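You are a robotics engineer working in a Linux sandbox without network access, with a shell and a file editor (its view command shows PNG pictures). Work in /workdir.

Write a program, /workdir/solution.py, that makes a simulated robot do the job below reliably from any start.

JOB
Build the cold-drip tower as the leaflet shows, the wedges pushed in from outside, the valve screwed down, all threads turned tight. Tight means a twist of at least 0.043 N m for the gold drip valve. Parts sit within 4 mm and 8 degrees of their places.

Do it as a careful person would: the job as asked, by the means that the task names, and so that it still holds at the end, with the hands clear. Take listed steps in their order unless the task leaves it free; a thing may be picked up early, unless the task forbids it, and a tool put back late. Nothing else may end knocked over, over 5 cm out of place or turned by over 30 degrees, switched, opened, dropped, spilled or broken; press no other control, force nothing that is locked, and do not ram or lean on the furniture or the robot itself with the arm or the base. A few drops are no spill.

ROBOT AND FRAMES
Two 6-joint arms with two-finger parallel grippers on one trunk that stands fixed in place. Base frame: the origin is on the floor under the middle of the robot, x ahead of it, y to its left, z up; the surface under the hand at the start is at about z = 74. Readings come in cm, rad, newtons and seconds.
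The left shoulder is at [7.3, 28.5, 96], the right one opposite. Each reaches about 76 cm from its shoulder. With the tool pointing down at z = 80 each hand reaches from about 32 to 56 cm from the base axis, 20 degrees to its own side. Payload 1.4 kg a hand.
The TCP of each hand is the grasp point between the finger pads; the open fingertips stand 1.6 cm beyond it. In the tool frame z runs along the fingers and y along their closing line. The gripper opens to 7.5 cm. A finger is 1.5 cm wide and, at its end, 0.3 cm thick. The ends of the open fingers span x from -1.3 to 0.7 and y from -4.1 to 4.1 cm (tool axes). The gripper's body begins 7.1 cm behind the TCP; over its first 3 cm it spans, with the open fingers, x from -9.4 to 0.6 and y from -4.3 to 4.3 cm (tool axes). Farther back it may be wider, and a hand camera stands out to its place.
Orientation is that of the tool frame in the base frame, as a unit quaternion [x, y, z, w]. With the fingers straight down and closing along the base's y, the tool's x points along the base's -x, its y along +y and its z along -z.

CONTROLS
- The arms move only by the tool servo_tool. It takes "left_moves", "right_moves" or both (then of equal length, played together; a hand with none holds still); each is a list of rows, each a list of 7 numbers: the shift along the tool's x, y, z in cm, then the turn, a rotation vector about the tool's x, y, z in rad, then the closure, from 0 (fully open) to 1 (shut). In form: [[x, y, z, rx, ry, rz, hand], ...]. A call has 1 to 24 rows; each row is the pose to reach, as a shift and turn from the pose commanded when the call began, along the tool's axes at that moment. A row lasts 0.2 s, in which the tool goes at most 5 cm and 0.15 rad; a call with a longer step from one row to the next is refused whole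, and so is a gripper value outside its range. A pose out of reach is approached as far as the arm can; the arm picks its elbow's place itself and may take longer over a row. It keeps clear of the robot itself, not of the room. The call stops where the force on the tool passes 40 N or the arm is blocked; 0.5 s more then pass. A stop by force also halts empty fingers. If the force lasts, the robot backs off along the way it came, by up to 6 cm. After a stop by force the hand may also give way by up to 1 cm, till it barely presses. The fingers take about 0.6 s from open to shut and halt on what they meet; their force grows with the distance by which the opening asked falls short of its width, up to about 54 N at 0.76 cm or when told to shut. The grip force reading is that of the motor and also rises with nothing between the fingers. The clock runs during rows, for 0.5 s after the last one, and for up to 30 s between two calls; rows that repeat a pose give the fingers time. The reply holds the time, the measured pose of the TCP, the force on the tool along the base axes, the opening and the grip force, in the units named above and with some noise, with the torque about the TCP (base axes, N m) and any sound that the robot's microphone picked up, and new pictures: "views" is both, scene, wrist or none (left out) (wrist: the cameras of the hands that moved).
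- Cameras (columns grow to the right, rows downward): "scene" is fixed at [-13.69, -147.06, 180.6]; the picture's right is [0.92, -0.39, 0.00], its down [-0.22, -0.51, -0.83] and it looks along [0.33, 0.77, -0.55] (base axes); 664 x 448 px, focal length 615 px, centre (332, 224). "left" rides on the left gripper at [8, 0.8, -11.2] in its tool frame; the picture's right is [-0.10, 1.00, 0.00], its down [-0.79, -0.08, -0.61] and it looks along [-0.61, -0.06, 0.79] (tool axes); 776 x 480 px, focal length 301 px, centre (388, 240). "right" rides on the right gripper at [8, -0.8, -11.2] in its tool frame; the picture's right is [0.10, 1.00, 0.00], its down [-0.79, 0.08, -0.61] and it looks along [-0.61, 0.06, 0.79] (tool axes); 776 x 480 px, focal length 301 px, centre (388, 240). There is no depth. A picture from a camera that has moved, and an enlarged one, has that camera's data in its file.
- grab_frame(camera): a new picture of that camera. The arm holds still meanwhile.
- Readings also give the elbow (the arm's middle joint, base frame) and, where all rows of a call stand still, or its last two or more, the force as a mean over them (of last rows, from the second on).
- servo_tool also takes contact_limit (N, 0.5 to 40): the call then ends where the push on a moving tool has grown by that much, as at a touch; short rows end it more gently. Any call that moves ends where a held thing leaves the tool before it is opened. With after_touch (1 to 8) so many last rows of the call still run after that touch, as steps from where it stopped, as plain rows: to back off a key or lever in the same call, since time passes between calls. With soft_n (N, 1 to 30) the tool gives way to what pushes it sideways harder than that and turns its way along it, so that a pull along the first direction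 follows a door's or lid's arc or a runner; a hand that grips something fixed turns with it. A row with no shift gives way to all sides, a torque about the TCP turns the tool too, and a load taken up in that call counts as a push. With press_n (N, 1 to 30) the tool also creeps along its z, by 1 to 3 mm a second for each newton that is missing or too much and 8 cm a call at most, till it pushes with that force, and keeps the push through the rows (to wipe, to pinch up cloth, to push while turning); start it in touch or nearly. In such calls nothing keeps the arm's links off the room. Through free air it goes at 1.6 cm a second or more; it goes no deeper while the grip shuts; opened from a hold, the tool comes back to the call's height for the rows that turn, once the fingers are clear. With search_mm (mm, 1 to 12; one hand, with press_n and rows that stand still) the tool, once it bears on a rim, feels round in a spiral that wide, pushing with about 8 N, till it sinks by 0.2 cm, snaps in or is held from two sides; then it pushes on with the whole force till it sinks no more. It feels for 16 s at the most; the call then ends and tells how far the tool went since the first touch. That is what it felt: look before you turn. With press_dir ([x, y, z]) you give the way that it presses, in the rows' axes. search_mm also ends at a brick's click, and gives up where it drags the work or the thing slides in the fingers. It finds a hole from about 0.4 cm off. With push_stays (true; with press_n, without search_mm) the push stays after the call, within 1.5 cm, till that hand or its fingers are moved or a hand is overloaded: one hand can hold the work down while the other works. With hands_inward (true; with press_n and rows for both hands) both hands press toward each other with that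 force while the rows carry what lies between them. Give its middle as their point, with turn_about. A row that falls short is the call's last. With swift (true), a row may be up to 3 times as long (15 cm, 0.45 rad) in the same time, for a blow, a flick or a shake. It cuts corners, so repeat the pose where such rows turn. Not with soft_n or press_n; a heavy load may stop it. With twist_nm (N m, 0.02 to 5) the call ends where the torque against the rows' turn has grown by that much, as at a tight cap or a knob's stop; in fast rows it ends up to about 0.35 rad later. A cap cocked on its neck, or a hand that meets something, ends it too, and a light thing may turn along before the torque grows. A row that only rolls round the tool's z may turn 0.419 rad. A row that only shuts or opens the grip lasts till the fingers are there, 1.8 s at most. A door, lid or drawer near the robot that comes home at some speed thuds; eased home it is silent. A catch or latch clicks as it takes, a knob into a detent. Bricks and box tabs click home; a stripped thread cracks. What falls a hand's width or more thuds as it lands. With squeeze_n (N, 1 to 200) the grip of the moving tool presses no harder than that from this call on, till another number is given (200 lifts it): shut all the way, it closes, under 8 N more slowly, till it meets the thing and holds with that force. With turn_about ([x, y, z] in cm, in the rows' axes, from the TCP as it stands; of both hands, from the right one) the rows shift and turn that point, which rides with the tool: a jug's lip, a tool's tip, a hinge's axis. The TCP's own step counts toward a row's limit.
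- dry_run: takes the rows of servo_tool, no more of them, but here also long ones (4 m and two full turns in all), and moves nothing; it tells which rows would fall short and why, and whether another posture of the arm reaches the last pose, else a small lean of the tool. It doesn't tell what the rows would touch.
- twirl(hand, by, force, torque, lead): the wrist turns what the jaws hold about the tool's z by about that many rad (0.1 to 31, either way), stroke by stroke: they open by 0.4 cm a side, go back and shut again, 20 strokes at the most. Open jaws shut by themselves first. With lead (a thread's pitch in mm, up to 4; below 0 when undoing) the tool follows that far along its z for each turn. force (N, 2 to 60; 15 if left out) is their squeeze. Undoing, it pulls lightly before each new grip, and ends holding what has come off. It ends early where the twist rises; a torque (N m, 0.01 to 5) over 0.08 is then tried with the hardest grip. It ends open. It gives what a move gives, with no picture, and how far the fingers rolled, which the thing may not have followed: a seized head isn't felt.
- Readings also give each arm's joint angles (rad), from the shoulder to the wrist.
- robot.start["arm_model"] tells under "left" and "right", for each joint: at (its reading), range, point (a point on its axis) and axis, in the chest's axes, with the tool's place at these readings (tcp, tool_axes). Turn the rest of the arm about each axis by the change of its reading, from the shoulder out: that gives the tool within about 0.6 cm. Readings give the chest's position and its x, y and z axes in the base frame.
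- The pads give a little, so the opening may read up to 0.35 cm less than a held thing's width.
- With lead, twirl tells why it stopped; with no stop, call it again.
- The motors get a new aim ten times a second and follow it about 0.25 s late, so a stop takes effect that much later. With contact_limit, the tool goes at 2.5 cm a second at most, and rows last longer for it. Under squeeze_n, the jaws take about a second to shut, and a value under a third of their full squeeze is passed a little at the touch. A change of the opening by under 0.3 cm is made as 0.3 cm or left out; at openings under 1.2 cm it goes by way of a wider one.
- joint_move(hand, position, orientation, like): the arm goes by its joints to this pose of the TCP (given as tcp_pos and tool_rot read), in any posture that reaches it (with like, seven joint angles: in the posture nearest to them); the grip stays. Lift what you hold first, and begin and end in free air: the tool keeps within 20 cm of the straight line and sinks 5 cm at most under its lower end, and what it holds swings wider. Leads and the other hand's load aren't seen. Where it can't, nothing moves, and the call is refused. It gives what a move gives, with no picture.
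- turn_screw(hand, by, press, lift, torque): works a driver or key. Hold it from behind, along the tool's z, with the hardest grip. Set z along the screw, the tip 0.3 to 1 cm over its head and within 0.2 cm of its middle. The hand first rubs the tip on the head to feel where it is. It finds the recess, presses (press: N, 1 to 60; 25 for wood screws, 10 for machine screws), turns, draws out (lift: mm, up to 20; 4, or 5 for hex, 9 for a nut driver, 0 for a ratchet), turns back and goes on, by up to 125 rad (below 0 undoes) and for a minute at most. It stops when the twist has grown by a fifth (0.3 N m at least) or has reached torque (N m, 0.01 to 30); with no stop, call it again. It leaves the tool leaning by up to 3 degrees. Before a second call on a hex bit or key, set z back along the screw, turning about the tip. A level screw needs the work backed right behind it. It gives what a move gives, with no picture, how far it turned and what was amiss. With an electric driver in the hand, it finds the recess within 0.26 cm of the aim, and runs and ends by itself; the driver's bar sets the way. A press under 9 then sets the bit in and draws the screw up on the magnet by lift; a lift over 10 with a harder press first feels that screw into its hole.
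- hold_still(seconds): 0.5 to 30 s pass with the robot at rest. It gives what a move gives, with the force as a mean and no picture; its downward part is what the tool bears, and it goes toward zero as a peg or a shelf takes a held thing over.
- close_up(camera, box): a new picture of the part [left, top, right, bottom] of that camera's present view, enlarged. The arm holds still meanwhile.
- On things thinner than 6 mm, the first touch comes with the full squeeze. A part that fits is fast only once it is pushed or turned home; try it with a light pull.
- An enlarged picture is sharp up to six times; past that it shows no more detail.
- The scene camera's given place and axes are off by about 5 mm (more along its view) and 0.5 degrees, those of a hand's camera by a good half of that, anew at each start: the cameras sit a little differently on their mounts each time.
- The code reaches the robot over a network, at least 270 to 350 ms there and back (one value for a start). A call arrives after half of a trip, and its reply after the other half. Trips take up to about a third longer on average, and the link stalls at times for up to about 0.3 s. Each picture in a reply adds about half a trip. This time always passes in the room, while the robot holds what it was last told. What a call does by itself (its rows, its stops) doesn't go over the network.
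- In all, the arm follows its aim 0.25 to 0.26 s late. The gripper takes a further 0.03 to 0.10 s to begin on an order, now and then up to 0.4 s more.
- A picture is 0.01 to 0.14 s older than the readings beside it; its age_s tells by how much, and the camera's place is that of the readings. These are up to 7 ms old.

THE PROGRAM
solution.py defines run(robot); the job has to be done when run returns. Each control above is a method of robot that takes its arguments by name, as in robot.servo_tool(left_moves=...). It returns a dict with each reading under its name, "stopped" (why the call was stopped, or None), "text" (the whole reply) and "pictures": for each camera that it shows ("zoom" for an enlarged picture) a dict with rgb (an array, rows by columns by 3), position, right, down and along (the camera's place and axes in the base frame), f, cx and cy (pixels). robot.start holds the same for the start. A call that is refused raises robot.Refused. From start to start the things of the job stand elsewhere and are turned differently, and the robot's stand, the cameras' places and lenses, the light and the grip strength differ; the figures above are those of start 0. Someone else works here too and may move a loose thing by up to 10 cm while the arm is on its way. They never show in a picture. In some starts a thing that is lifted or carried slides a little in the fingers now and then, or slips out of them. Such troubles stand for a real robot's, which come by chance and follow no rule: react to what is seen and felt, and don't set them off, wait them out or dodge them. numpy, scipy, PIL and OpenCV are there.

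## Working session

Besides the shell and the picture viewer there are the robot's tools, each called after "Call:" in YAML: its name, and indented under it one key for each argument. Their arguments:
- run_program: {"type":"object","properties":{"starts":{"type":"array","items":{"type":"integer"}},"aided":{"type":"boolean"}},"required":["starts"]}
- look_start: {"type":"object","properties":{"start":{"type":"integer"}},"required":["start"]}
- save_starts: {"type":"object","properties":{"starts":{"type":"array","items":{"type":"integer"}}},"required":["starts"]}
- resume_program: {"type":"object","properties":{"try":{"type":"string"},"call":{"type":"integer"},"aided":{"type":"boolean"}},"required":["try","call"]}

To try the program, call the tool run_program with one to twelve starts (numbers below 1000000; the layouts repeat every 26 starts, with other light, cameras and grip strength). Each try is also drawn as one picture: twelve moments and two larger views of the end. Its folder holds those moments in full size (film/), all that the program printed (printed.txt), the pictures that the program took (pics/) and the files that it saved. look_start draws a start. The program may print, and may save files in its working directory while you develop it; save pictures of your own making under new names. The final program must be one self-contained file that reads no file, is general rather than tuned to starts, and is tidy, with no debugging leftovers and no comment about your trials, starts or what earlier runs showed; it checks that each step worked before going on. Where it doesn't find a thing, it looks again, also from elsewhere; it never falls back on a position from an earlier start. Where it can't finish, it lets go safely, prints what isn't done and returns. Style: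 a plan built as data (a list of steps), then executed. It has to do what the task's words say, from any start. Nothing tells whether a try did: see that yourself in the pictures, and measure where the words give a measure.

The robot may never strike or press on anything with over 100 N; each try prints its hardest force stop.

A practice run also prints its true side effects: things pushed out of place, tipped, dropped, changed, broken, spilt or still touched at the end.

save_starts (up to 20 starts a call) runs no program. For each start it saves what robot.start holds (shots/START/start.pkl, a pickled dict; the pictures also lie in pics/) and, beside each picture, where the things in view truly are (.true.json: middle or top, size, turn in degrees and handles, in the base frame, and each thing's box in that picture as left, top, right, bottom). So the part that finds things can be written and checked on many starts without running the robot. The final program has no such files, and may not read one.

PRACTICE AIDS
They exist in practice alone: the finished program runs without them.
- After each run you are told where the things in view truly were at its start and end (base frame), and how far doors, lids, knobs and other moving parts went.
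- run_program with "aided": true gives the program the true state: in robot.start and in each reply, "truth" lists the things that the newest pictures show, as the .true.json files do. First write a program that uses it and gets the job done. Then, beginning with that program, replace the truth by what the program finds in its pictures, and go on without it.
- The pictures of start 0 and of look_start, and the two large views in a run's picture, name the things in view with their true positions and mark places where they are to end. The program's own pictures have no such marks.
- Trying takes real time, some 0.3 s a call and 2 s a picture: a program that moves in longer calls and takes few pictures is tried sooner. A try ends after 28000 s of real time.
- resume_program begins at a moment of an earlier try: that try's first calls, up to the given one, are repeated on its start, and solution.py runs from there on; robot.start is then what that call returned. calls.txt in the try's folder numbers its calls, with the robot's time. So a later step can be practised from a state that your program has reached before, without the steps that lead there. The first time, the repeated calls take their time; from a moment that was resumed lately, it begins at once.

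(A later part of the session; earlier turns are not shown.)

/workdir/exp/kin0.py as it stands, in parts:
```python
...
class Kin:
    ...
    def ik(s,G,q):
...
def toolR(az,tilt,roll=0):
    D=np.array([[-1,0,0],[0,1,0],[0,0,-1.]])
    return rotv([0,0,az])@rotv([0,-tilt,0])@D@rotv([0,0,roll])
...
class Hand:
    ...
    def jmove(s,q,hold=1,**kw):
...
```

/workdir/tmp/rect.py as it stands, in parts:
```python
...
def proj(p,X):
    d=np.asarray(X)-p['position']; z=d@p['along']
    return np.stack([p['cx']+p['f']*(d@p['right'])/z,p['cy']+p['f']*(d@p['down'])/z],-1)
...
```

View /workdir/tmp/r.png

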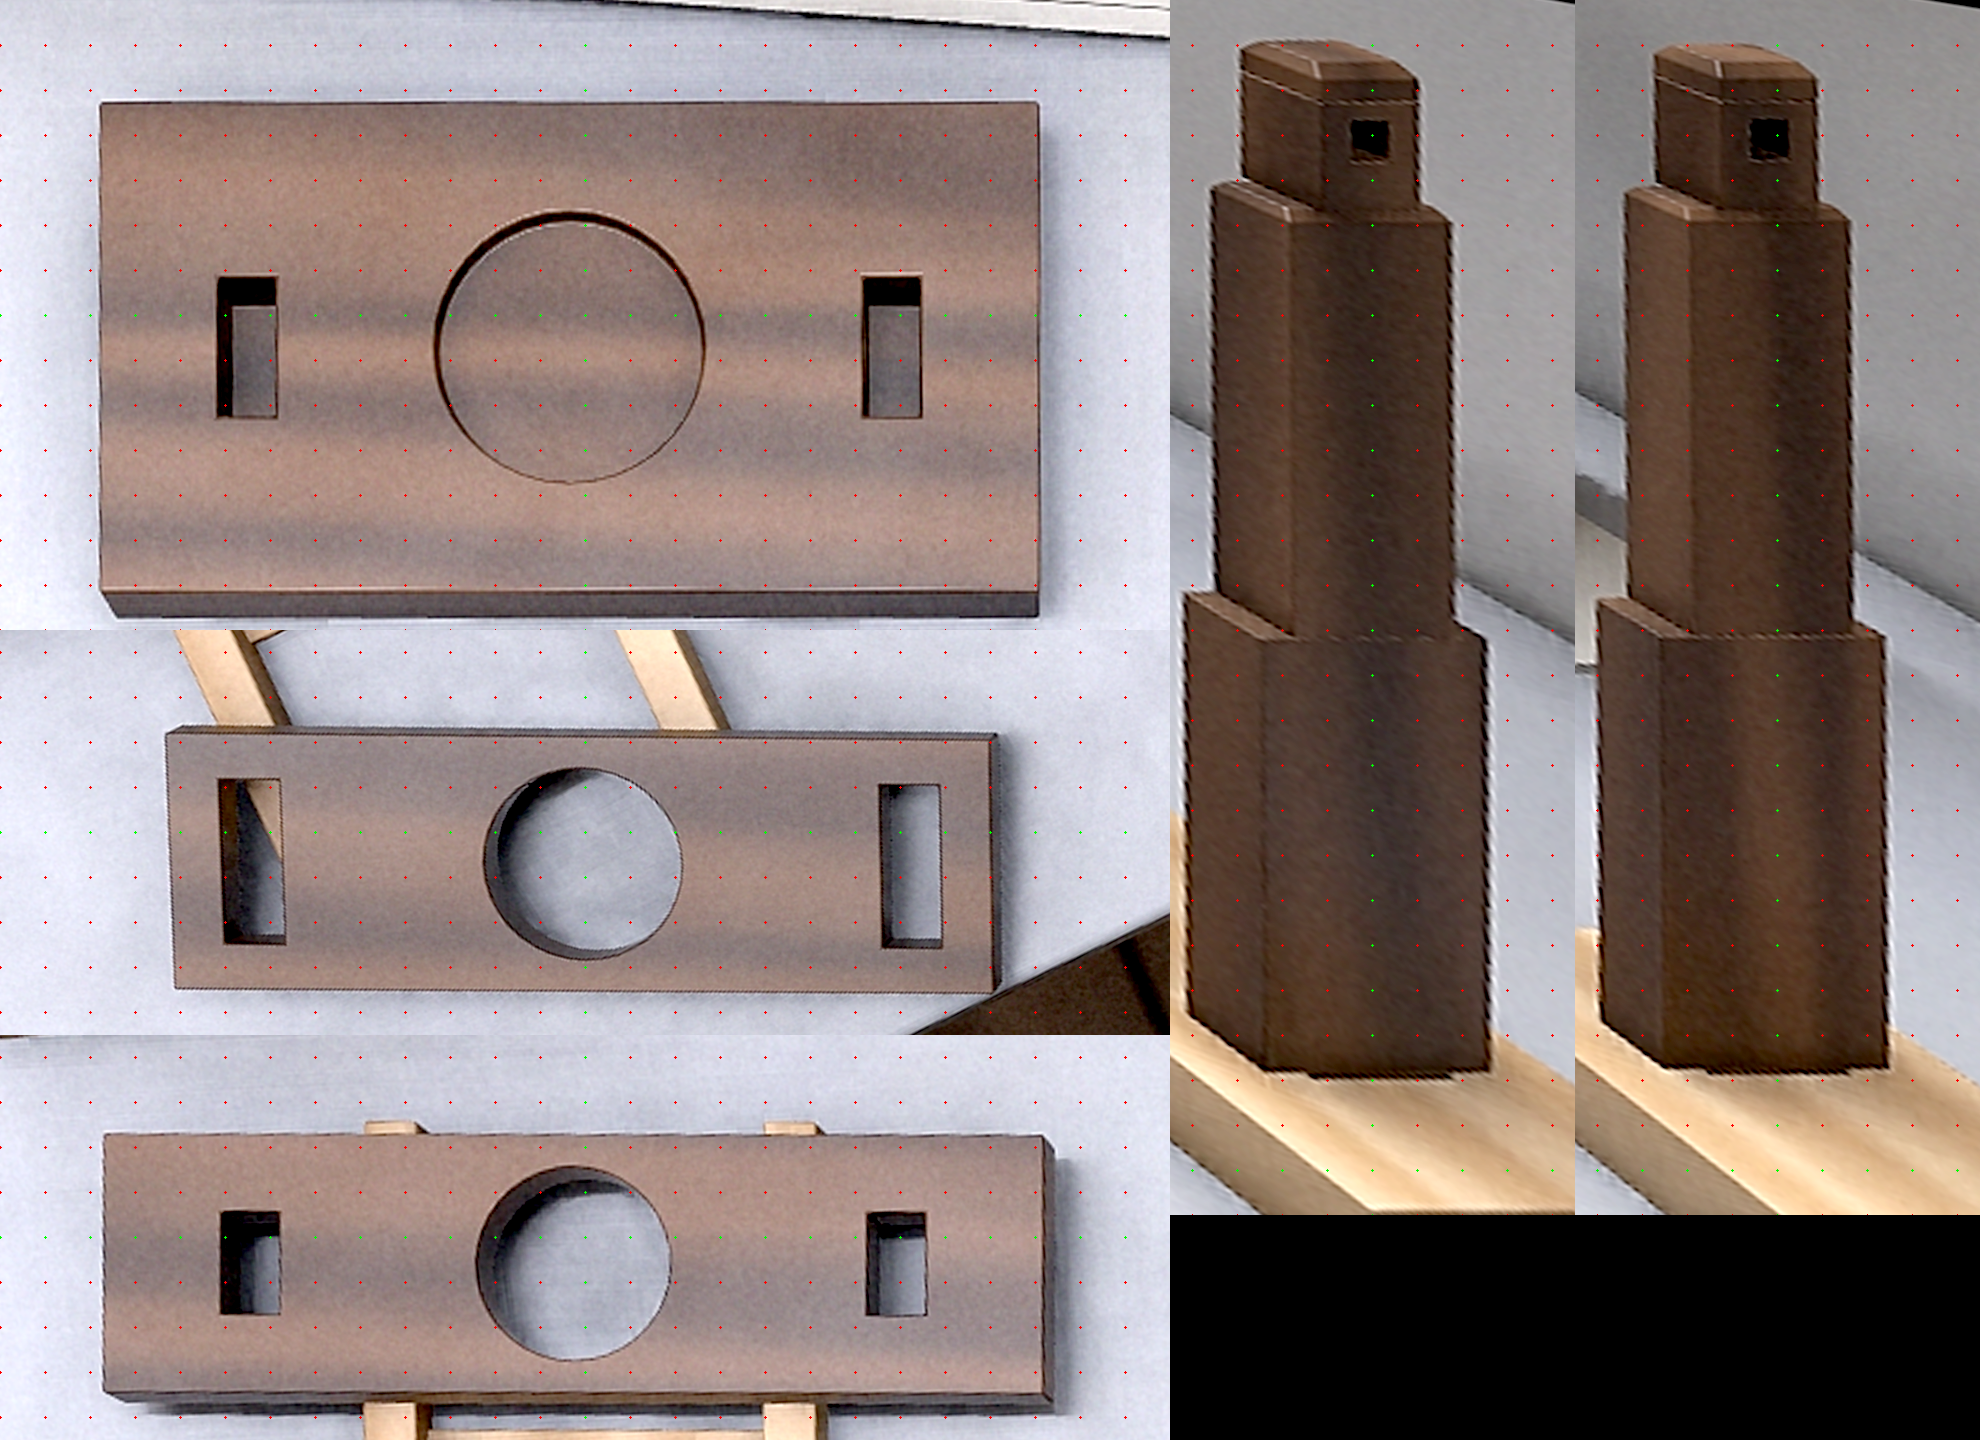

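```bash
cd /workdir; cat > src/10_geometry.py <<'E'
"""Builds the cold-drip tower of the leaflet with two soft arms.

Every part has an edge model that is fitted to the pictures of the hand cameras.  The fits calibrate
the arms, find the parts and steer each part into its seat.  Lengths are in cm and angles in rad.
"""
import itertools
from collections import namedtuple

import cv2
import numpy as np
from scipy.spatial.transform import Rotation

cv2.setNumThreads(1)

TABLE = 74.0
X, Y, Z = np.eye(3)
DEG = np.pi / 180


# ---------------------------------------------------------------- geometry

def unit(v):
    return v / (np.linalg.norm(v, axis=-1, keepdims=True) + 1e-12)


def skew(v):
    return np.array([[0, -v[2], v[1]], [v[2], 0, -v[0]], [-v[1], v[0], 0.0]])


def cross(a, b):
    return a[..., [1, 2, 0]] * b[..., [2, 0, 1]] - a[..., [2, 0, 1]] * b[..., [1, 2, 0]]


def turn(vector):
    """The rotation matrix of a rotation vector."""
    return cv2.Rodrigues(np.asarray(vector, float))[0]


def turn_of(matrix):
    """The rotation vector of a rotation matrix."""
    axis = np.array([matrix[2, 1] - matrix[1, 2], matrix[0, 2] - matrix[2, 0], matrix[1, 0] - matrix[0, 1]]) / 2
    sine, cosine = np.linalg.norm(axis), (matrix[0, 0] + matrix[1, 1] + matrix[2, 2] - 1) / 2
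    if cosine < -0.99:
        return Rotation.from_matrix(matrix).as_rotvec()
    return axis * (np.arctan2(sine, cosine) / sine) if sine > 1e-12 else axis


def pose(position=(0, 0, 0), rotation=None):
    result = np.eye(4)
    result[:3, 3] = position
    if rotation is not None:
        result[:3, :3] = rotation
    return result


def flat_pose(x, y, yaw=0.0, z=TABLE):
    return pose((x, y, z), turn(Z * yaw))


def inverse(p):
    return pose(-p[:3, :3].T @ p[:3, 3], p[:3, :3].T)


def carry(p, points):
    return np.asarray(points, float) @ p[:3, :3].T + p[:3, 3]


def shifted(p, shift):
    return pose(p[:3, 3] + shift, p[:3, :3])


def nudged(p, step):
    """The pose shifted by step[:3] and turned about its origin by step[3:], in the outer axes."""
    return pose(p[:3, 3] + step[:3], turn(step[3:]) @ p[:3, :3])


def difference(goal, start):
    """The step that nudges start onto goal."""
    return np.concatenate([goal[:3, 3] - start[:3, 3], turn_of(goal[:3, :3] @ start[:3, :3].T)])


def about(point, vector):
    """The motion that turns by a rotation vector about a point."""
    rotation = turn(vector)
    return pose(point - rotation @ point, rotation)


def yaw_of(p):
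    return np.arctan2(p[1, 0], p[0, 0])


def lean_of(p):
    return np.arccos(np.clip(p[2, 2], -1, 1))


def wrap(angle, period=2 * np.pi):
    return (angle + period / 2) % period - period / 2


def swing(a, b):
    """The smallest rotation vector that takes direction a to direction b."""
    axis = cross(a, b)
    return unit(axis) * np.arctan2(np.linalg.norm(axis), a @ b)


def tool_axes(heading, tilt):
    """Fingers that close level and point down, then tilted toward the heading."""
    return turn(Z * heading) @ turn(-Y * tilt) @ np.diag([-1.0, 1.0, -1.0])
E
cat > src/20_shapes.py <<'E'


# ---------------------------------------------------------------- models of the things

class Shape:
    """A solid of boxes and one profile turned about z, with the edges that a camera can see on it."""
    SPACING = 0.08

    def __init__(self, boxes=(), profile=(), lines=(), rings=(), clear=False):
        self.boxes = np.array(boxes, float).reshape(-1, 3, 2)
        self.profile = np.array(profile, float).reshape(-1, 2)
        self.clear = clear
        self.round = not len(self.boxes)
        points, tangents = [], []
        for a, b in np.array(lines, float).reshape(-1, 2, 3):
            count = max(2, int(np.linalg.norm(b - a) / self.SPACING) - 1)
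            points.append(a + np.outer(np.arange(1, count + 1) / (count + 1), b - a))
            tangents.append(np.tile(unit(b - a), (count, 1)))
        for radius, height in rings:
            a = np.linspace(0, 2 * np.pi, int(2 * np.pi * radius / self.SPACING), endpoint=False)
            points.append(np.column_stack([radius * np.cos(a), radius * np.sin(a), 0 * a + height]))
            tangents.append(np.column_stack([-np.sin(a), np.cos(a), 0 * a]))
        self.points, self.tangents = np.vstack(points), np.vstack(tangents)
        self.labels = np.concatenate([np.full(len(p), i) for i, p in enumerate(points)])
        self.walls = np.hstack([self.profile, np.roll(self.profile, -1, axis=0)])
        self.walls = self.walls[self.walls[:, 0] + self.walls[:, 2] > 0]
        low, high = self.points.min(0), self.points.max(0)
        if self.round:
            high = np.array([*[self.profile[:, 0].max()] * 2, self.profile[:, 1].max()])
            low = np.array([-high[0], -high[0], self.profile[:, 1].min()])
        self.low, self.high = low, high
        self.middle, self.radius = (low + high) / 2, np.linalg.norm(high - low) / 2
        self.corners = np.array(list(itertools.product(*zip(low, high))))

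    def outline(self, eye):
        """Points and tangents of the lines along which the outer turned walls end, seen from the eye."""
        points, tangents = [np.zeros((0, 3))], [np.zeros((0, 3))]
        reach, bearing = np.hypot(eye[0], eye[1]) + 1e-9, np.arctan2(eye[1], eye[0])
        for r0, z0, r1, z1 in self.walls if self.round else ():
            count = int(np.hypot(r1 - r0, z1 - z0) / self.SPACING) - 1
            if z1 <= z0 or count < 3:
                continue
            cosine = (r0 + (r1 - r0) * (eye[2] - z0) / (z1 - z0)) / reach
            for side in (-1, 1) if abs(cosine) < 0.9 else ():
                a = bearing + side * np.arccos(cosine)
                start, end = (np.array([r * np.cos(a), r * np.sin(a), z]) for r, z in ((r0, z0), (r1, z1)))
                points.append(start + np.outer(np.arange(1, count + 1) / (count + 1), end - start))
                tangents.append(np.tile(unit(end - start), (count, 1)))
        return np.vstack(points), np.vstack(tangents)

    def hides(self, points, eye):
        """Which of the points (in the shape's frame) the solid hides from the eye."""
        hidden = np.zeros(len(points), bool)
        if self.clear:
            return hidden
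        ray = unit(eye - points) + 1e-9
        length = np.linalg.norm(eye - points, axis=1)[:, None]
        if len(self.boxes):
            ends = (self.boxes[None] - points[:, None, :, None]) / ray[:, None, :, None]
            near = np.minimum(ends[..., 0], ends[..., 1]).max(2)
            far = np.maximum(ends[..., 0], ends[..., 1]).min(2)
            hidden |= (np.minimum(far, length) - np.maximum(near, 0) > 0.06).any(1)
        if len(self.walls):
            r0, z0, r1, z1 = self.walls.T
            (px, py, pz), (dx, dy, dz) = points.T[:, :, None], ray.T[:, :, None]
            level = z0 == z1
            t = (z0[level] - pz) / dz
            radius = np.hypot(px + t * dx, py + t * dy)
            hidden |= ((t > 0.06) & (t < length) & ((radius - r0[level]) * (radius - r1[level]) < 0)).any(1)
            r0, z0, r1, z1 = self.walls[~level].T
            slope = (r1 - r0) / (z1 - z0)
            radius = r0 + slope * (pz - z0)
            a = dx ** 2 + dy ** 2 - (slope * dz) ** 2 + 1e-12
            b = px * dx + py * dy - radius * slope * dz
            root = b ** 2 - a * (px ** 2 + py ** 2 - radius ** 2)
            for sign in (-1, 1):
                t = (sign * np.sqrt(np.abs(root)) - b) / a
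                z = pz + t * dz
                hidden |= ((root > 1e-3) & (t > 0.06) & (t < length) & ((z - z0) * (z - z1) < 0)).any(1)
        return hidden


def loop(points):
    return list(zip(points, points[1:] + points[:1]))


def frame_lines(x0, x1, y, z):
    return loop([(x0, -y, z), (x1, -y, z), (x1, y, z), (x0, y, z)])


def post_lines(x0, x1, y, z0, z1):
    return [((x, side, z0), (x, side, z1)) for x in (x0, x1) for side in (-y, y)]


def box_lines(x0, x1, y, z0, z1):
    return frame_lines(x0, x1, y, z0) + frame_lines(x0, x1, y, z1) + post_lines(x0, x1, y, z0, z1)


def box(x0, x1, y, z0, z1):
    return (x0, x1), (-y, y), (z0, z1)


SLOT_AT = 7.2
SLOT_HALF = 0.675


def board(x, y, height, slot, slot_floor, hole, hole_floor):
    """A board with two slots and a round hole; floors at zero let them go right through."""
    inner, outer = SLOT_AT - SLOT_HALF, SLOT_AT + SLOT_HALF
    boxes = [((-x, x), (max(slot, hole), y), (0, height)), ((-x, x), (-y, -max(slot, hole)), (0, height))]
    lines = box_lines(-x, x, y, 0, height)
    for side in (-1, 1):
        boxes += [box(*sorted((side * hole, side * inner)), y, 0, height), box(*sorted((side * outer, side * x)), y, 0, height)]
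        boxes += [((side * SLOT_AT - 1, side * SLOT_AT + 1), sorted((s * slot, s * y)), (0, height)) for s in (-1, 1)]
        lines += frame_lines(side * inner, side * outer, slot, height) + frame_lines(side * inner, side * outer, slot, slot_floor)
    if hole_floor:
        boxes += [box(-x, x, y, 0, slot_floor), box(-hole, hole, y, 0, hole_floor)]
    wall = min(hole * 1.42, y)
    profile = [(hole, hole_floor), (wall, hole_floor), (wall, height), (hole, height)]
    return Shape(boxes, profile, lines, [(hole, height), (hole, hole_floor)])


def upright():
    t, chamfer = 0.6, 0.2
    stages = [(1.5, 0.0, 1.6), (2.5, 1.6, LOWER_SHOULDER), (1.8, LOWER_SHOULDER, UPPER_SHOULDER), (1.1, UPPER_SHOULDER, 23.8)]
    lines = post_lines(-t, t, 1.5, chamfer, 1.6) + frame_lines(-t + chamfer, t - chamfer, 1.5 - chamfer, 0)
    lines += post_lines(-t, t, 2.5, 1.6, LOWER_SHOULDER) + frame_lines(-t, t, 2.5, 1.6)
    lines += post_lines(-t, t, 1.8, LOWER_SHOULDER, UPPER_SHOULDER - chamfer) + post_lines(-t, t, 1.1, UPPER_SHOULDER, 23.8 - chamfer)
    lines += frame_lines(-t + chamfer, t - chamfer, 1.1 - chamfer, 23.8)
    for side in (-1, 1):
        lines += [((-t, side * 2.5, LOWER_SHOULDER), (t, side * 2.5, LOWER_SHOULDER))]
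        lines += [((x, side * 1.8, LOWER_SHOULDER), (x, side * 2.5, LOWER_SHOULDER)) for x in (-t, t)]
        lines += [((chamfer - t, side * (1.8 - chamfer), UPPER_SHOULDER), (t - chamfer, side * (1.8 - chamfer), UPPER_SHOULDER))]
        lines += loop([(side * t, y, z) for y, z in ((-0.44, 21.88), (0.44, 21.88), (0.44, 22.76), (-0.44, 22.76))])
    boxes = [box(-t, t, y, z0, z1 - chamfer * (z1 > 20)) for y, z0, z1 in stages]
    boxes[0] = box(-t, t, 1.5, chamfer, 1.6)
    return Shape(boxes + [box(chamfer - t, t - chamfer, 1.1 - chamfer, 0, 23.8)], lines=lines)


def wedge():
    head, pin, half, high, tip = 1.8, 2.6, 0.38, 0.72, 0.22
    plan = [(0, -half), (pin - 0.6, -half), (pin, -tip), (pin, tip), (pin - 0.6, half), (0, half)]
    lines = box_lines(0.03 - head, -0.03, 0.77, 0.03, 1.77)
    for z in (0, high):
        lines += loop([(x, y, z) for x, y in plan])[:-1]
    lines += [((pin, y, 0), (pin, y, high)) for y in (-tip, tip)]
    return Shape([box(0.03 - head, -0.03, 0.77, 0.03, 1.77), box(0, pin - 0.6, half, 0, high), box(0, pin, tip, 0, high)], lines=lines)


def turned(profile, marked, clear=False):
    """A turned part; marked lists the corners of its profile that show as rings."""
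    return Shape(profile=profile, rings=[profile[i] for i in marked], clear=clear)


def glass(height):
    return [(0, 0), (1.8, 0), (2.03, 2.6), (2.65, 2.6), (2.8, 2.8), (2.8, height), (2.55, height), (2.55, 2.95), (1.78, 2.9),
            (1.62, 0.4), (0, 0.4)]


LOWER_SHOULDER, UPPER_SHOULDER = 11.2, 20.7
SHAPES = {
    'base': board(10.5, 5.5, 2.0, 1.575, 0.4, 3.02, 1.4),
    'upright': upright(),
    'short shelf': board(9.0, 2.9, 1.2, 1.875, 0, 2.18, 0),
    'long shelf': board(10.5, 2.9, 1.2, 1.175, 0, 2.18, 0),
    'wedge': wedge(),
    'dish': turned([(0, 0), (2.9, 0), (2.9, 1.45), (2.72, 1.45), (2.72, 0.25), (0, 0.25)], (1, 2, 3, 4)),
    'carafe': turned([(0, 0), (2.35, 0), (2.5, 0.2), (2.5, 4.0), (2.3, 4.7), (1.7, 5.4), (1.7, 6.2), (1.5, 6.2), (1.5, 5.4),
                      (2.3, 4.0), (2.3, 0.4), (0, 0.4)], (1, 5, 6, 7, 10), clear=True),
    'collar': turned([(1.0, 0), (1.3, 0), (1.35, 0.8), (2.4, 0.9), (2.4, 1.9), (2.3, 1.9), (1.0, 1.1)], (0, 1, 3, 4, 6)),
    'brewing glass': turned(glass(5.3), (1, 3, 5, 6, 8, 9), clear=True),
    'basket': turned([(0, 0), (1.6, 0), (1.6, 2.8), (2.2, 2.8), (2.45, 3.1), (2.45, 3.8), (2.8, 3.8), (2.8, 4.7), (2.68, 4.7),
                      (2.68, 4.0), (2.3, 4.0), (2.3, 3.3), (1.48, 2.9), (1.48, 0.15), (0, 0.15)], (1, 3, 6, 8, 9, 10, 11, 12, 13)),
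    'spreader': turned([(0, 0), (2.45, 0), (2.45, 0.3), (0.6, 0.3), (0.6, 0.8), (0.78, 0.9), (0.78, 1.8), (0.6, 2.0), (0, 2.0)], (1, 2)),
    'blue glass': turned(glass(7.5), (1, 3, 5, 6), clear=True),
    'lid': turned([(0.48, 0), (2.4, 0), (2.45, 0.7), (2.8, 0.7), (2.8, 1.7), (0.48, 1.7)], (1, 3, 4, 5)),
    'valve': turned([(0, 0), (0.12, 0), (0.3, 0.7), (0.3, 6.9), (0.9, 6.9), (0.9, 7.4), (1.3, 7.5), (1.3, 8.8), (1.2, 8.9), (0, 8.9)],
                    (4, 6, 8)),
    'rack': Shape([box(-7.5, 7.5, 4.0, 0, 2.0)], lines=box_lines(-7.5, 7.5, 4.0, 0, 2.0)),
    'stand': Shape([box(-2.8, 2.8, 2.8, 0, 1.0), box(-1.25, 1.25, 1.25, 1.0, 8.2)], rings=[(0.42, 8.2)],
                   lines=box_lines(-2.8, 2.8, 2.8, 0, 1.0) + box_lines(-1.25, 1.25, 1.25, 1.0, 8.2)),
}
E
cat > src/30_vision.py <<'E'


# ---------------------------------------------------------------- fitting a model to a picture

Fit = namedtuple('Fit', 'pose information support count')
Fit.__doc__ = "A fitted pose, how well the picture fixes it, and the share of its count edge points that were found."


def doubt(shift, angle, rise=None, yaw=None):
    """The information matrix of a pose known to within these deviations."""
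    rise, yaw = shift if rise is None else rise, angle if yaw is None else yaw
    return np.diag(1 / np.array([shift, shift, rise, angle, angle, yaw]) ** 2)


class View:
    """A picture, the pose of its camera, and the solids that may stand in the line of sight."""

    def __init__(self, picture, camera):
        self.rgb, self.camera = picture['rgb'], camera
        self.focal, self.centre = picture['f'], np.array([picture['cx'], picture['cy']]) - 0.5
        self.size = np.array(self.rgb.shape[1::-1])
        self.mask = np.zeros(self.rgb.shape[:2], np.uint8)
        self.solids = []
        self.levels = {}

    def level(self, scale):
        """The picture with evened-out noise, reduced by a power of two."""
        if scale not in self.levels:
            if scale == 1:
                self.levels[1] = cv2.GaussianBlur(16 * np.sqrt(self.rgb + np.float32(8)), (0, 0), 0.7)
            else:
                self.levels[scale] = cv2.pyrDown(self.level(scale // 2))
        return self.levels[scale]

    def project(self, points):
        """Pixels and depths of points."""
        local = (points - self.camera[:3, 3]) @ self.camera[:3, :3]
        depth = np.maximum(local[..., 2], 1e-3)
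        return self.centre + self.focal * local[..., :2] / depth[..., None], depth

    def on_level(self, pixels, height):
        """Where the rays of these pixels meet a level plane."""
        flat = (np.asarray(pixels, float) - self.centre) / self.focal
        rays = np.concatenate([flat, np.ones_like(flat[..., :1])], -1) @ self.camera[:3, :3].T
        return self.camera[:3, 3] + rays * (height - self.camera[2, 3]) / np.minimum(rays[..., 2:], -1e-3)

    def shows(self, pixels, margin=4):
        inside = ((pixels >= margin) & (pixels < self.size - margin)).all(-1)
        index = np.clip(pixels, 0, self.size - 1).astype(int)
        return inside & (self.mask[index[..., 1], index[..., 0]] == 0)

    def edges(self, shape, where, gap=4.0, most=320):
        """Visible edge points of a shape with their tangents, in its frame, about gap pixels apart."""
        eye = carry(inverse(where), self.camera[:3, 3])
        points, tangents = map(np.vstack, zip((shape.points, shape.tangents), shape.outline(eye)))
        shown = np.flatnonzero(self.shows(self.project(carry(where, points))[0]))
        apart = shape.SPACING * self.focal / np.linalg.norm(eye - shape.middle)
        shown = shown[::max(1, int(gap / apart), len(shown) // (2 * most))]
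        points, tangents = points[shown], tangents[shown]
        keep = ~shape.hides(points, eye) & (np.abs((unit(points - eye) * tangents).sum(1)) < 0.96)
        outer = carry(where, points)
        rays = unit(outer - self.camera[:3, 3])
        for other, there in self.solids:
            offset = carry(there, other.middle) - self.camera[:3, 3]
            near = keep & (offset @ offset - (rays @ offset) ** 2 < other.radius ** 2)
            if near.any():
                back = inverse(there)
                keep[near] = ~other.hides(carry(back, outer[near]), carry(back, self.camera[:3, 3]))
        return points[keep], tangents[keep]

    def normals(self, where, points, tangents):
        """Pixels of edge points, the edges' normals in the picture, and how a nudge moves them along these."""
        outer = carry(where, points)
        pixels, depth = self.project(outer)
        along = unit(self.project(outer + 0.01 * tangents @ where[:3, :3].T)[0] - pixels)
        normal = along[:, ::-1] * (-1, 1)
        flat = (pixels - self.centre) / self.focal
        pull = np.column_stack([normal, -(normal * flat).sum(1)]) @ self.camera[:3, :3].T * (self.focal / depth)[:, None]
        return pixels, normal, np.hstack([pull, cross(outer - where[:3, 3], pull)])

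    def steps(self, pixels, normal, reach, scale):
        """How sharply the colour changes across each edge, pixel by pixel within reach of it."""
        across = np.arange(-reach - 2, reach + 3)[None, :, None] * normal[:, None] + pixels[:, None] / scale
        along = (normal[:, ::-1] * (-1.5, 1.5))[:, None]
        places = np.vstack([across - along, across, across + along]).astype(np.float32)
        colours = cv2.remap(self.level(scale), places, None, cv2.INTER_LINEAR, borderMode=cv2.BORDER_REPLICATE)
        colours = colours.reshape(3, len(pixels), -1, 3).mean(0)
        return np.sqrt(((colours[:, 2:] - colours[:, :-2]) ** 2).mean(2)) / 2


def nearest_edges(steps, spread):
    """For each row of steps, the offset and the strength of the likeliest edge."""
    middle, before, after = steps[:, 1:-1], steps[:, :-2], steps[:, 2:]
    offsets = np.arange(middle.shape[1]) - middle.shape[1] // 2
    peaks = (middle >= before) & (middle > after)
    merit = peaks * np.maximum(middle - 0.5, 0) / (middle + 4) * np.exp(-0.5 * (offsets / spread) ** 2)
    rows, best = np.arange(len(steps)), merit.argmax(1)
    a, b, c = before[rows, best], middle[rows, best], after[rows, best]
    return offsets[best] + np.clip(0.5 * (a - c) / np.minimum(a - 2 * b + c, -1e-6), -0.5, 0.5), b * (merit[rows, best] > 0)


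def fit_pose(view, shape, start, prior, slack=0.3, centre=None):
    """Fits a shape to a view from a start that is within slack of the truth.

    prior is the information about the pose, which holds around centre (the start if left out)."""
    where, centre = start, start if centre is None else centre
    pixels_per_cm = view.focal / np.linalg.norm(carry(start, shape.middle) - view.camera[:3, 3])
    spread = max(slack * pixels_per_cm, 2.0)
    for spread in np.geomspace(spread, 1.3, 3 + int(2 * np.log2(spread / 1.3))):
        scale = 2 ** int(np.clip(np.log2(spread / 2.5), 0, 3))
        points, tangents = view.edges(shape, where, gap=max(4.0, 2.0 * scale))
        if len(points) < 10:
            return Fit(start, np.zeros((6, 6)), 0.0, 0)
        pixels, normal, slope = view.normals(where, points, tangents)
        offset, strength = nearest_edges(view.steps(pixels, normal, int(2 * spread / scale) + 1, scale), spread / scale)
        offset, step = offset * scale, np.zeros(6)
        trust = np.minimum(strength / 3, 1) * min(1.0, 25 / len(points)) / (0.35 * spread) ** 2
        away = difference(centre, where)
        for width in (1.5, 0.8, 0.5, 0.5):
            weight = trust / (1 + ((offset - slope @ step) / (width * spread)) ** 2) ** 2
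            information = slope.T @ (slope * weight[:, None])
            step = np.linalg.solve(information + prior, slope.T @ (weight * offset) + prior @ away)
        where = nudged(where, step)
    found = (np.abs(offset - slope @ step) < max(1.0, 0.035 * pixels_per_cm)) & (strength > 1.0)
    return Fit(where, information, found.mean(), len(points))


def edge_maps(view, scale, blur):
    """For eight directions of an edge's normal, how strong such an edge is at or near each pixel."""
    key = ('edges', scale, blur)
    if key not in view.levels:
        image = view.level(scale)
        gx, gy = cv2.Sobel(image, cv2.CV_32F, 1, 0) / 8, cv2.Sobel(image, cv2.CV_32F, 0, 1) / 8
        xx, xy, yy = (cv2.GaussianBlur(cv2.transform(p, np.full((1, 3), 1 / 3)), (0, 0), 0.7) for p in (gx * gx, gx * gy, gy * gy))
        maps = []
        for a in np.arange(8) * np.pi / 8:
            contrast = np.sqrt(np.maximum((xx - yy) * np.float32(np.cos(2 * a)) + xy * np.float32(2 * np.sin(2 * a)) - 0.7 * (xx + yy), 0) / 0.3)
            maps.append(cv2.GaussianBlur(contrast / (contrast + 2), (0, 0), blur))
        view.levels[key] = (np.array(maps) * 255).astype(np.uint8)
    return view.levels[key]


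def match(view, shape, where, shifts, scale, blur=0.8):
    """How well the shape's edges meet the picture's, for each shift of its pose."""
    points, tangents = view.edges(shape, where, gap=3.0 * scale, most=90)
    if len(points) < 10:
        return np.zeros(len(shifts))
    normal = view.normals(where, points, tangents)[1]
    bins = np.round(np.arctan2(normal[:, 1], normal[:, 0]) * 8 / np.pi).astype(int) % 8
    maps = edge_maps(view, scale, blur)
    index = view.project(carry(where, points)[None] + shifts[:, None])[0] / scale + 0.5
    columns, rows = (np.clip(index[..., i], 0, maps.shape[2 - i] - 1).astype(int) for i in (0, 1))
    return maps[bins, rows, columns].mean(1) / 255


def search(view, shape, start, prior, reach, yaws=(0.0,), tries=2):
    """Looks for a shape within reach of a start pose, across the line of sight, and fits it."""
    ray = carry(start, shape.middle) - view.camera[:3, 3]
    pixel = np.linalg.norm(ray) / view.focal
    scale = 2 ** int(np.clip(np.log2(reach / pixel / 7), 0, np.clip(np.log2(shape.radius / pixel / 12), 0, 3)))
    sideways = unit(cross(ray, Z) + 1e-3 * X)
    onward = cross(Z, sideways) / max(abs(unit(ray)[2]), 0.4) if abs(unit(ray)[2]) > 0.3 else unit(cross(sideways, ray))
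    grid = np.arange(-int(reach / pixel / scale), int(reach / pixel / scale) + 1, max(1, int(reach / pixel / scale / 14))) * pixel * scale
    shifts = (grid[:, None, None] * sideways + grid[None, :, None] * onward).reshape(-1, 3)
    starts = [about(carry(start, shape.middle), Z * yaw) @ start for yaw in yaws]
    scores = np.array([match(view, shape, s, shifts, scale) for s in starts])
    fits = []
    for _ in range(tries):
        i, j = np.unravel_index(scores.argmax(), scores.shape)
        fits.append(fit_pose(view, shape, shifted(starts[i], shifts[j]), prior, 2.0 * pixel * scale))
        scores[max(i - 1, 0):i + 2, np.linalg.norm(shifts - shifts[j], axis=1) < 3 * pixel * scale] = 0
    return max(fits, key=lambda f: f.support)
E
cat > dev.py <<'E'
import glob,pickle,sys,json,time,os
os.environ.setdefault('OPENBLAS_NUM_THREADS','1')
for _f in sorted(glob.glob('/workdir/src/*.py')): exec(compile(open(_f).read(),_f,'exec'))
from PIL import Image
np.set_printoptions(precision=3,suppress=True,linewidth=170)
NAMES={'walnut tower base':'base','walnut upright':'upright','bamboo wedge':'wedge','short walnut shelf':'short shelf','long walnut shelf':'long shelf','gold drip dish':'dish','small glass carafe':'carafe','white carafe collar':'collar','short brewing glass':'brewing glass','steel tea basket':'basket','white drip spreader':'spreader','tall blue water glass':'blue glass','round walnut lid':'lid','gold drip valve':'valve'}
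def true_pose(t):
    k=NAMES.get(t['name'])
    if k is None: return None,None
    S=SHAPES[k];R=turn(Z*t['yaw']*DEG)
    if k=='wedge':R=R@turn(Z*np.pi)
    if k=='valve':R=R@turn(Y*t['tilt']*DEG)
    return k,pose(np.array(t['centre'])-R@S.middle,R)
def cam_of(p):
    return pose(p['position'],Rotation.from_matrix(np.array([p['right'],p['down'],p['along']]).T).as_matrix())
def draw(view,items,crop=True,size=None,gain=True,im=None):
    im=view.rgb.astype(float)
    if gain: im=(np.clip(im/np.percentile(im,99.5),0,1)**.7*255)
    im=im.astype(np.uint8);box=[0,0,*view.size];PP=[]
    for S,T in items:
        P,_=view.edges(S,T,gap=4);PP.append(view.project(carry(T,P))[0])
    if crop and PP and len(np.vstack(PP)):
        A=np.vstack(PP);c=(A.min(0)+A.max(0))/2;h=(A.max(0)-A.min(0)).max()*.6;box=[c[0]-h,c[1]-h,c[0]+h,c[1]+h]
    s=(size or 440)/(box[2]-box[0]) if crop else (size or view.size[0])/view.size[0]
    M=np.array([[s,0,-box[0]*s],[0,s,-box[1]*s]]);out=cv2.warpAffine(im,M,(round((box[2]-box[0])*s),round((box[3]-box[1])*s)),flags=cv2.INTER_CUBIC)
    for i,P in enumerate(PP):
        for u in P: cv2.circle(out,tuple(((u-box[:2])*s*16).astype(int).tolist()),12,[(255,0,0),(0,255,0),(255,255,0),(0,255,255),(255,0,255)][i%5],-1,cv2.LINE_AA,4)
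    return out
def sheet(ims,cols,name='tmp/v.png'):
    h=max(i.shape[0] for i in ims);w=max(i.shape[1] for i in ims);W=np.zeros((h*((len(ims)+cols-1)//cols),w*cols,3),np.uint8)
    for n,i in enumerate(ims): W[h*(n//cols):h*(n//cols)+i.shape[0],w*(n%cols):w*(n%cols)+i.shape[1]]=i
    Image.fromarray(W).save(name)
E
cat > tmp/f1.py <<'E'
exec(open('/workdir/dev.py').read())
obs=[]
for s in (17,19,11,10):
    out,log,T=pickle.load(open(f'runs/008_start{s}/log.pkl','rb'))
    for o in out[:-1]:
        k,P=true_pose(o['t'])
        if k is None: continue
        v=View(o['pic'],cam_of(o['pic']));v.solids=[(SHAPES[a],b) for a,b in (true_pose(t) for t in T if t is not o['t'] and t!=o['t']) if a]
        t=time.time();f=search(v,SHAPES[k],P,doubt(2,.02 if k not in('valve','short shelf','long shelf') else .1,.3,.05),2.0,tries=3)
        d=f.pose[:3,3]-P[:3,3]
        if s in (11,19): print(s,k,round(f.support,2),f.count,d,'%.2fs'%(time.time()-t))
        v.levels={};obs.append((s,k,o['pic'],f.pose,f.support,v.camera))
pickle.dump(obs,open('tmp/obs_scene.pkl','wb'))
E
python3 tmp/f1.py
```

```text
19 base 0.8 456 [ 1.276 -0.489 -0.454] 0.10s
19 upright 0.91 359 [ 0.758  0.228 -0.174] 0.06s
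19 wedge 0.71 275 [ 1.175  0.106 -0.158] 0.06s
19 upright 0.9 360 [ 0.806  0.192 -0.199] 0.07s
19 wedge 0.56 271 [ 0.953  0.549 -0.006] 0.06s
19 short shelf 0.93 386 [ 1.042 -0.148 -0.258] 0.08s
19 long shelf 0.95 493 [ 1.047 -0.347 -0.386] 0.09s
19 dish 0.68 307 [ 1.523 -0.078 -0.108] 0.05s
19 carafe 0.6 867 [ 1.784 -1.882 -0.642] 0.09s
19 collar 0.17 175 [-2.158 -0.578  0.759] 0.04s
19 brewing glass 0.51 1156 [ 1.218  0.008 -0.102] 0.12s
19 basket 0.76 337 [1.244 0.512 0.033] 0.06s
19 spreader 0.81 297 [ 1.489 -0.65  -0.304] 0.05s
19 blue glass 0.61 944 [ 1.339 -0.175 -0.178] 0.12s
19 lid 0.56 484 [ 1.278  0.062 -0.171] 0.09s
19 valve 0.1 362 [ 1.927 -3.081 -0.015] 0.06s
11 base 0.92 483 [-0.586  0.362 -0.353] 0.09s
11 upright 0.82 355 [-0.581  0.353 -0.136] 0.06s
11 wedge 0.76 211 [-0.449  0.243  0.05 ] 0.04s
11 upright 0.9 353 [-0.582  0.272 -0.059] 0.07s
11 wedge 0.66 277 [-0.637  0.598  0.023] 0.04s
11 short shelf 0.74 503 [-0.458  0.365  0.026] 0.09s
11 long shelf 0.95 513 [-0.501  0.375 -0.284] 0.09s
11 dish 0.69 659 [-0.579  0.472 -0.102] 0.07s
11 carafe 0.56 871 [-0.69   0.576 -0.016] 0.08s
11 collar 0.8 415 [-0.533  0.471 -0.27 ] 0.06s
11 brewing glass 0.64 1156 [-0.657  0.501  0.055] 0.09s
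11 basket 0.68 434 [-0.562  0.445  0.215] 0.06s
11 spreader 0.82 306 [-0.542  0.396 -0.519] 0.05s
11 blue glass 0.74 944 [-0.623  0.476 -0.22 ] 0.07s
11 lid 0.77 386 [-0.514  0.394 -0.452] 0.05s
11 valve 0.21 364 [-0.72   1.865  0.015] 0.05s
```

```bash
cd /workdir; cat > exp/e4.py <<'E'
def run(robot):
    log=[];R=Hand(robot,'right',log);L=Hand(robot,'left',log)
    out=[];rng=np.random.default_rng(1)
    def keep(H,tag,pic=None): out.append(dict(tag=tag,h=H.h,qc=H.qc.copy(),r={k:v for k,v in H.r.items() if k!='pictures'},pic=pic or H.r['pictures'][H.h]))
    def park(H):
        q=np.array([-.6,0,1.65,1.45,1.57,0]);H.jmove(q)
    for H,O,sg in ((R,L,1),(L,R,-1)):
        park(O);n=0;b=H.k.pt[0]
        while n<30:
            az=sg*rng.uniform(-.45,.85);r=rng.uniform(24,46);z=rng.uniform(87,101);tilt=rng.uniform(-.1,.7)
            p=np.array([b[0]+r*np.cos(az),b[1]+r*np.sin(az),z]);Rt=toolR(az+rng.uniform(-.6,.6),tilt,rng.uniform(-.6,.6)*(n%3==0))
            if p[0]>46 or (p+Rt@[8,0,-11.2])[0]<19:continue
            q=H.k.ik(pose(Rt,p),np.array([az*sg,.4,1.6,.8,1.57,0]))
            if q is None:continue
            H.jmove(q,hold=2,views='wrist');keep(H,'wide');n+=1
            if H.r['stopped']:print(H.r['stopped'])
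            if n%6==0:
                for j in (0,4,5):
                    for d in(.06,-.06):
                        if n==12 or (n==24 and j>0):
                            q2=q.copy();q2[j]+=d;H.jmove(q2,hold=0);H.jmove(q,hold=2,views='wrist');keep(H,f'back{j}{d}')
        H.jmove(H.k.ik(pose(toolR(0,0),[b[0]+27,b[1],99]),np.array([0,.4,1.6,.8,1.57,0])))
        for g in (0,.3,.6,.85,1,0):
            H.rows([H.C]*4,g=g,views='wrist');keep(H,f'g{g}')
            keep(H,f'gz{g}',robot.close_up(camera=H.h,box=[388-130,130,388+130,290])['pictures']['zoom'])
    T=robot.grab_frame(camera='scene')['truth']
    pickle.dump((out,robot.start['arm_model'],T),open('log.pkl','wb'))
E
cat exp/kin0.py exp/e4.py > solution.py
cat > tmp/deck.py <<'E'
exec(open('/workdir/dev.py').read())
ims=[]
for s in (0,3,10,1,7,14):
    st=pickle.load(open(f'shots/{s}/start.pkl','rb'));p=st['pictures']['scene'];v=View(p,cam_of(p))
    im=(np.clip(v.rgb/200,0,1)**.5*255).astype(np.uint8)
    for a,b in box_lines(-15,13,40,78,85):
        A=np.linspace(a,b,30)
        for u in v.project(A)[0]: cv2.circle(im,tuple(u.astype(int).tolist()),1,(255,0,0),-1)
    ims.append(im)
sheet(ims,3)
E
python3 tmp/deck.py
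```

```text
(no output)
```

Call:
run_program:
  starts: [8,12,7,34]
  aided: true

```text
start 8: the program ran to its end; ended at 267 s after 129 calls; force stops 0; side effects: none; picture: runs/009_start8/film.png
truly, at the start (base frame, cm): walnut tower base middle [59.7, 5.9, 75.0], turned -119.0 degrees; walnut upright middle [71.8, 41.2, 86.3], turned -90.0 degrees; bamboo wedge middle [42.3, 5.8, 74.9], turned -161.0 degrees; walnut upright middle [71.7, 32.2, 86.3], turned -90.0 degrees; bamboo wedge middle [41.3, -28.8, 74.9], turned 81.0 degrees; short walnut shelf middle [35.2, 30.5, 75.8], turned 101.0 degrees; long walnut shelf middle [47.4, 33.6, 75.8], turned 80.0 degrees; gold drip dish middle [35.5, -4.9, 74.7], turned -180.0 degrees; small glass carafe middle [38.8, -44.9, 77.1], turned -132.0 degrees; white carafe collar middle [49.8, -27.9, 74.9], turned -25.0 degrees; short brewing glass middle [32.5, -29.2, 76.6], turned 22.0 degrees; steel tea basket middle [59.8, -17.0, 76.3], turned 162.0 degrees; white drip spreader middle [50.3, -39.1, 75.0], turned 116.0 degrees; tall blue water glass middle [50.4, -48.6, 77.7], turned -66.0 degrees; round walnut lid middle [68.0, -12.2, 74.8], turned -97.0 degrees; gold drip valve middle [45.7, -9.4, 74.8], turned 147.0 degrees
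truly, at the end (base frame, cm): walnut tower base middle [59.7, 5.9, 75.0], turned -119.0 degrees; walnut upright middle [71.8, 41.2, 86.3], turned -90.0 degrees; bamboo wedge middle [42.3, 5.8, 74.9], turned -161.0 degrees; walnut upright middle [71.7, 32.2, 86.3], turned -90.0 degrees; bamboo wedge middle [41.3, -28.8, 74.9], turned 81.0 degrees; short walnut shelf middle [35.2, 30.5, 75.8], turned 101.0 degrees; long walnut shelf middle [47.4, 33.6, 75.8], turned 80.0 degrees; gold drip dish middle [35.5, -4.9, 74.7], turned -180.0 degrees; small glass carafe middle [38.8, -44.9, 77.1], turned -132.0 degrees; white carafe collar middle [49.8, -27.9, 74.9], turned -25.0 degrees; short brewing glass middle [32.5, -29.2, 76.6], turned 22.0 degrees; steel tea basket middle [59.8, -17.0, 76.3], turned 162.0 degrees; white drip spreader middle [50.3, -39.1, 75.0], turned 116.0 degrees; tall blue water glass middle [50.4, -48.6, 77.7], turned -66.0 degrees; round walnut lid middle [68.0, -12.2, 74.8], turned -97.0 degrees; gold drip valve middle [45.7, -9.4, 74.8], turned 147.0 degrees

start 12: the program ran to its end; ended at 266 s after 129 calls; force stops 0; side effects: none; picture: runs/009_start12/film.png
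truly, at the start (base frame, cm): walnut tower base middle [48.4, 14.8, 75.0], turned -87.0 degrees; walnut upright middle [70.3, 53.7, 86.3], turned -107.0 degrees; bamboo wedge middle [52.2, 36.5, 74.9], turned -134.0 degrees; walnut upright middle [67.6, 45.1, 86.3], turned -107.0 degrees; bamboo wedge middle [37.9, 15.1, 74.9], turned -33.0 degrees; short walnut shelf middle [26.2, 41.3, 75.5], turned 100.0 degrees; long walnut shelf middle [37.3, 44.9, 75.8], turned -93.0 degrees; gold drip dish middle [30.6, 5.7, 74.7], turned 77.0 degrees; small glass carafe middle [34.4, 26.3, 77.1], turned -137.0 degrees; white carafe collar middle [39.4, -17.5, 74.9], turned 145.0 degrees; short brewing glass middle [27.4, 16.2, 76.6], turned -141.0 degrees; steel tea basket middle [50.7, -4.9, 76.3], turned -110.0 degrees; white drip spreader middle [60.4, 1.7, 75.0], turned 173.0 degrees; tall blue water glass middle [27.8, -26.3, 77.7], turned 174.0 degrees; round walnut lid middle [29.7, -14.7, 74.8], turned 135.0 degrees; gold drip valve middle [37.0, -1.1, 74.8], turned 58.0 degrees
truly, at the end (base frame, cm): walnut tower base middle [48.4, 14.8, 75.0], turned -87.0 degrees; walnut upright middle [70.3, 53.7, 86.3], turned -107.0 degrees; bamboo wedge middle [52.2, 36.5, 74.9], turned -134.0 degrees; walnut upright middle [67.6, 45.1, 86.3], turned -107.0 degrees; bamboo wedge middle [37.9, 15.1, 74.9], turned -33.0 degrees; short walnut shelf middle [26.2, 41.3, 75.5], turned 100.0 degrees; long walnut shelf middle [37.3, 44.9, 75.8], turned -93.0 degrees; gold drip dish middle [30.6, 5.7, 74.7], turned 77.0 degrees; small glass carafe middle [34.4, 26.3, 77.1], turned -137.0 degrees; white carafe collar middle [39.4, -17.5, 74.9], turned 145.0 degrees; short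 brewing glass middle [27.4, 16.2, 76.6], turned -141.0 degrees; steel tea basket middle [50.7, -4.9, 76.3], turned -110.0 degrees; white drip spreader middle [60.4, 1.7, 75.0], turned 173.0 degrees; tall blue water glass middle [27.8, -26.3, 77.7], turned 174.0 degrees; round walnut lid middle [29.7, -14.7, 74.8], turned 135.0 degrees; gold drip valve middle [37.0, -1.1, 74.8], turned 58.0 degrees

start 7: the program ran to its end; ended at 273 s after 129 calls; force stops 0; side effects: none; picture: runs/009_start7/film.png
truly, at the start (base frame, cm): walnut tower base middle [47.2, -14.8, 75.0], turned -93.0 degrees; walnut upright middle [62.3, 27.0, 86.3], turned -62.0 degrees; bamboo wedge middle [32.6, -14.8, 74.9], turned 115.0 degrees; walnut upright middle [66.5, 19.0, 86.3], turned -62.0 degrees; bamboo wedge middle [57.5, -15.5, 74.9], turned -165.0 degrees; short walnut shelf middle [33.3, 4.2, 75.5], turned 99.0 degrees; long walnut shelf middle [33.1, 30.7, 74.6], turned 101.0 degrees; gold drip dish middle [55.5, 1.5, 74.7], turned 173.0 degrees; small glass carafe middle [28.8, -44.0, 77.1], turned -19.0 degrees; white carafe collar middle [29.3, -31.8, 74.9], turned 30.0 degrees; short brewing glass middle [50.6, -38.5, 76.6], turned 159.0 degrees; steel tea basket middle [60.4, -32.3, 76.3], turned 47.0 degrees; white drip spreader middle [39.4, -57.7, 75.0], turned -109.0 degrees; tall blue water glass middle [29.1, -22.8, 77.7], turned 50.0 degrees; round walnut lid middle [38.9, -38.5, 74.8], turned -51.0 degrees; gold drip valve middle [28.1, -52.5, 74.8], turned -163.0 degrees
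truly, at the end (base frame, cm): walnut tower base middle [47.2, -14.8, 75.0], turned -93.0 degrees; walnut upright middle [62.3, 27.0, 86.3], turned -62.0 degrees; bamboo wedge middle [32.6, -14.8, 74.9], turned 115.0 degrees; walnut upright middle [66.5, 19.0, 86.3], turned -62.0 degrees; bamboo wedge middle [57.5, -15.5, 74.9], turned -165.0 degrees; short walnut shelf middle [33.3, 4.2, 75.5], turned 99.0 degrees; long walnut shelf middle [33.1, 30.7, 74.6], turned 101.0 degrees; gold drip dish middle [55.5, 1.5, 74.7], turned 173.0 degrees; small glass carafe middle [28.8, -44.0, 77.1], turned -19.0 degrees; white carafe collar middle [29.3, -31.8, 74.9], turned 30.0 degrees; short brewing glass middle [50.6, -38.5, 76.6], turned 159.0 degrees; steel tea basket middle [60.4, -32.3, 76.3], turned 47.0 degrees; white drip spreader middle [39.4, -57.7, 75.0], turned -109.0 degrees; tall blue water glass middle [29.1, -22.8, 77.7], turned 50.0 degrees; round walnut lid middle [38.9, -38.5, 74.8], turned -51.0 degrees; gold drip valve middle [28.1, -52.5, 74.8], turned -163.0 degrees

start 34: the program ran to its end; ended at 262 s after 129 calls; force stops 0; side effects: none; picture: runs/009_start34/film.png
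truly, at the start (base frame, cm): walnut tower base middle [59.7, 5.9, 75.0], turned -119.0 degrees; walnut upright middle [71.8, 41.2, 86.3], turned -90.0 degrees; bamboo wedge middle [42.3, 5.8, 74.9], turned -161.0 degrees; walnut upright middle [71.7, 32.2, 86.3], turned -90.0 degrees; bamboo wedge middle [41.3, -28.8, 74.9], turned 81.0 degrees; short walnut shelf middle [35.2, 30.5, 75.8], turned 101.0 degrees; long walnut shelf middle [47.4, 33.6, 75.8], turned 80.0 degrees; gold drip dish middle [35.5, -4.9, 74.7], turned -180.0 degrees; small glass carafe middle [38.8, -44.9, 77.1], turned -132.0 degrees; white carafe collar middle [49.8, -27.9, 74.9], turned -25.0 degrees; short brewing glass middle [32.5, -29.2, 76.6], turned 22.0 degrees; steel tea basket middle [59.8, -17.0, 76.3], turned 162.0 degrees; white drip spreader middle [50.3, -39.1, 75.0], turned 116.0 degrees; tall blue water glass middle [50.4, -48.6, 77.7], turned -66.0 degrees; round walnut lid middle [68.0, -12.2, 74.8], turned -97.0 degrees; gold drip valve middle [45.7, -9.4, 74.8], turned 147.0 degrees
truly, at the end (base frame, cm): walnut tower base middle [59.7, 5.9, 75.0], turned -119.0 degrees; walnut upright middle [71.8, 41.2, 86.3], turned -90.0 degrees; bamboo wedge middle [42.3, 5.8, 74.9], turned -161.0 degrees; walnut upright middle [71.7, 32.2, 86.3], turned -90.0 degrees; bamboo wedge middle [41.3, -28.8, 74.9], turned 81.0 degrees; short walnut shelf middle [35.2, 30.5, 75.8], turned 101.0 degrees; long walnut shelf middle [47.4, 33.6, 75.8], turned 80.0 degrees; gold drip dish middle [35.5, -4.9, 74.7], turned -180.0 degrees; small glass carafe middle [38.8, -44.9, 77.1], turned -132.0 degrees; white carafe collar middle [49.8, -27.9, 74.9], turned -25.0 degrees; short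 brewing glass middle [32.5, -29.2, 76.6], turned 22.0 degrees; steel tea basket middle [59.8, -17.0, 76.3], turned 162.0 degrees; white drip spreader middle [50.3, -39.1, 75.0], turned 116.0 degrees; tall blue water glass middle [50.4, -48.6, 77.7], turned -66.0 degrees; round walnut lid middle [68.0, -12.2, 74.8], turned -97.0 degrees; gold drip valve middle [45.7, -9.4, 74.8], turned 147.0 degrees
```

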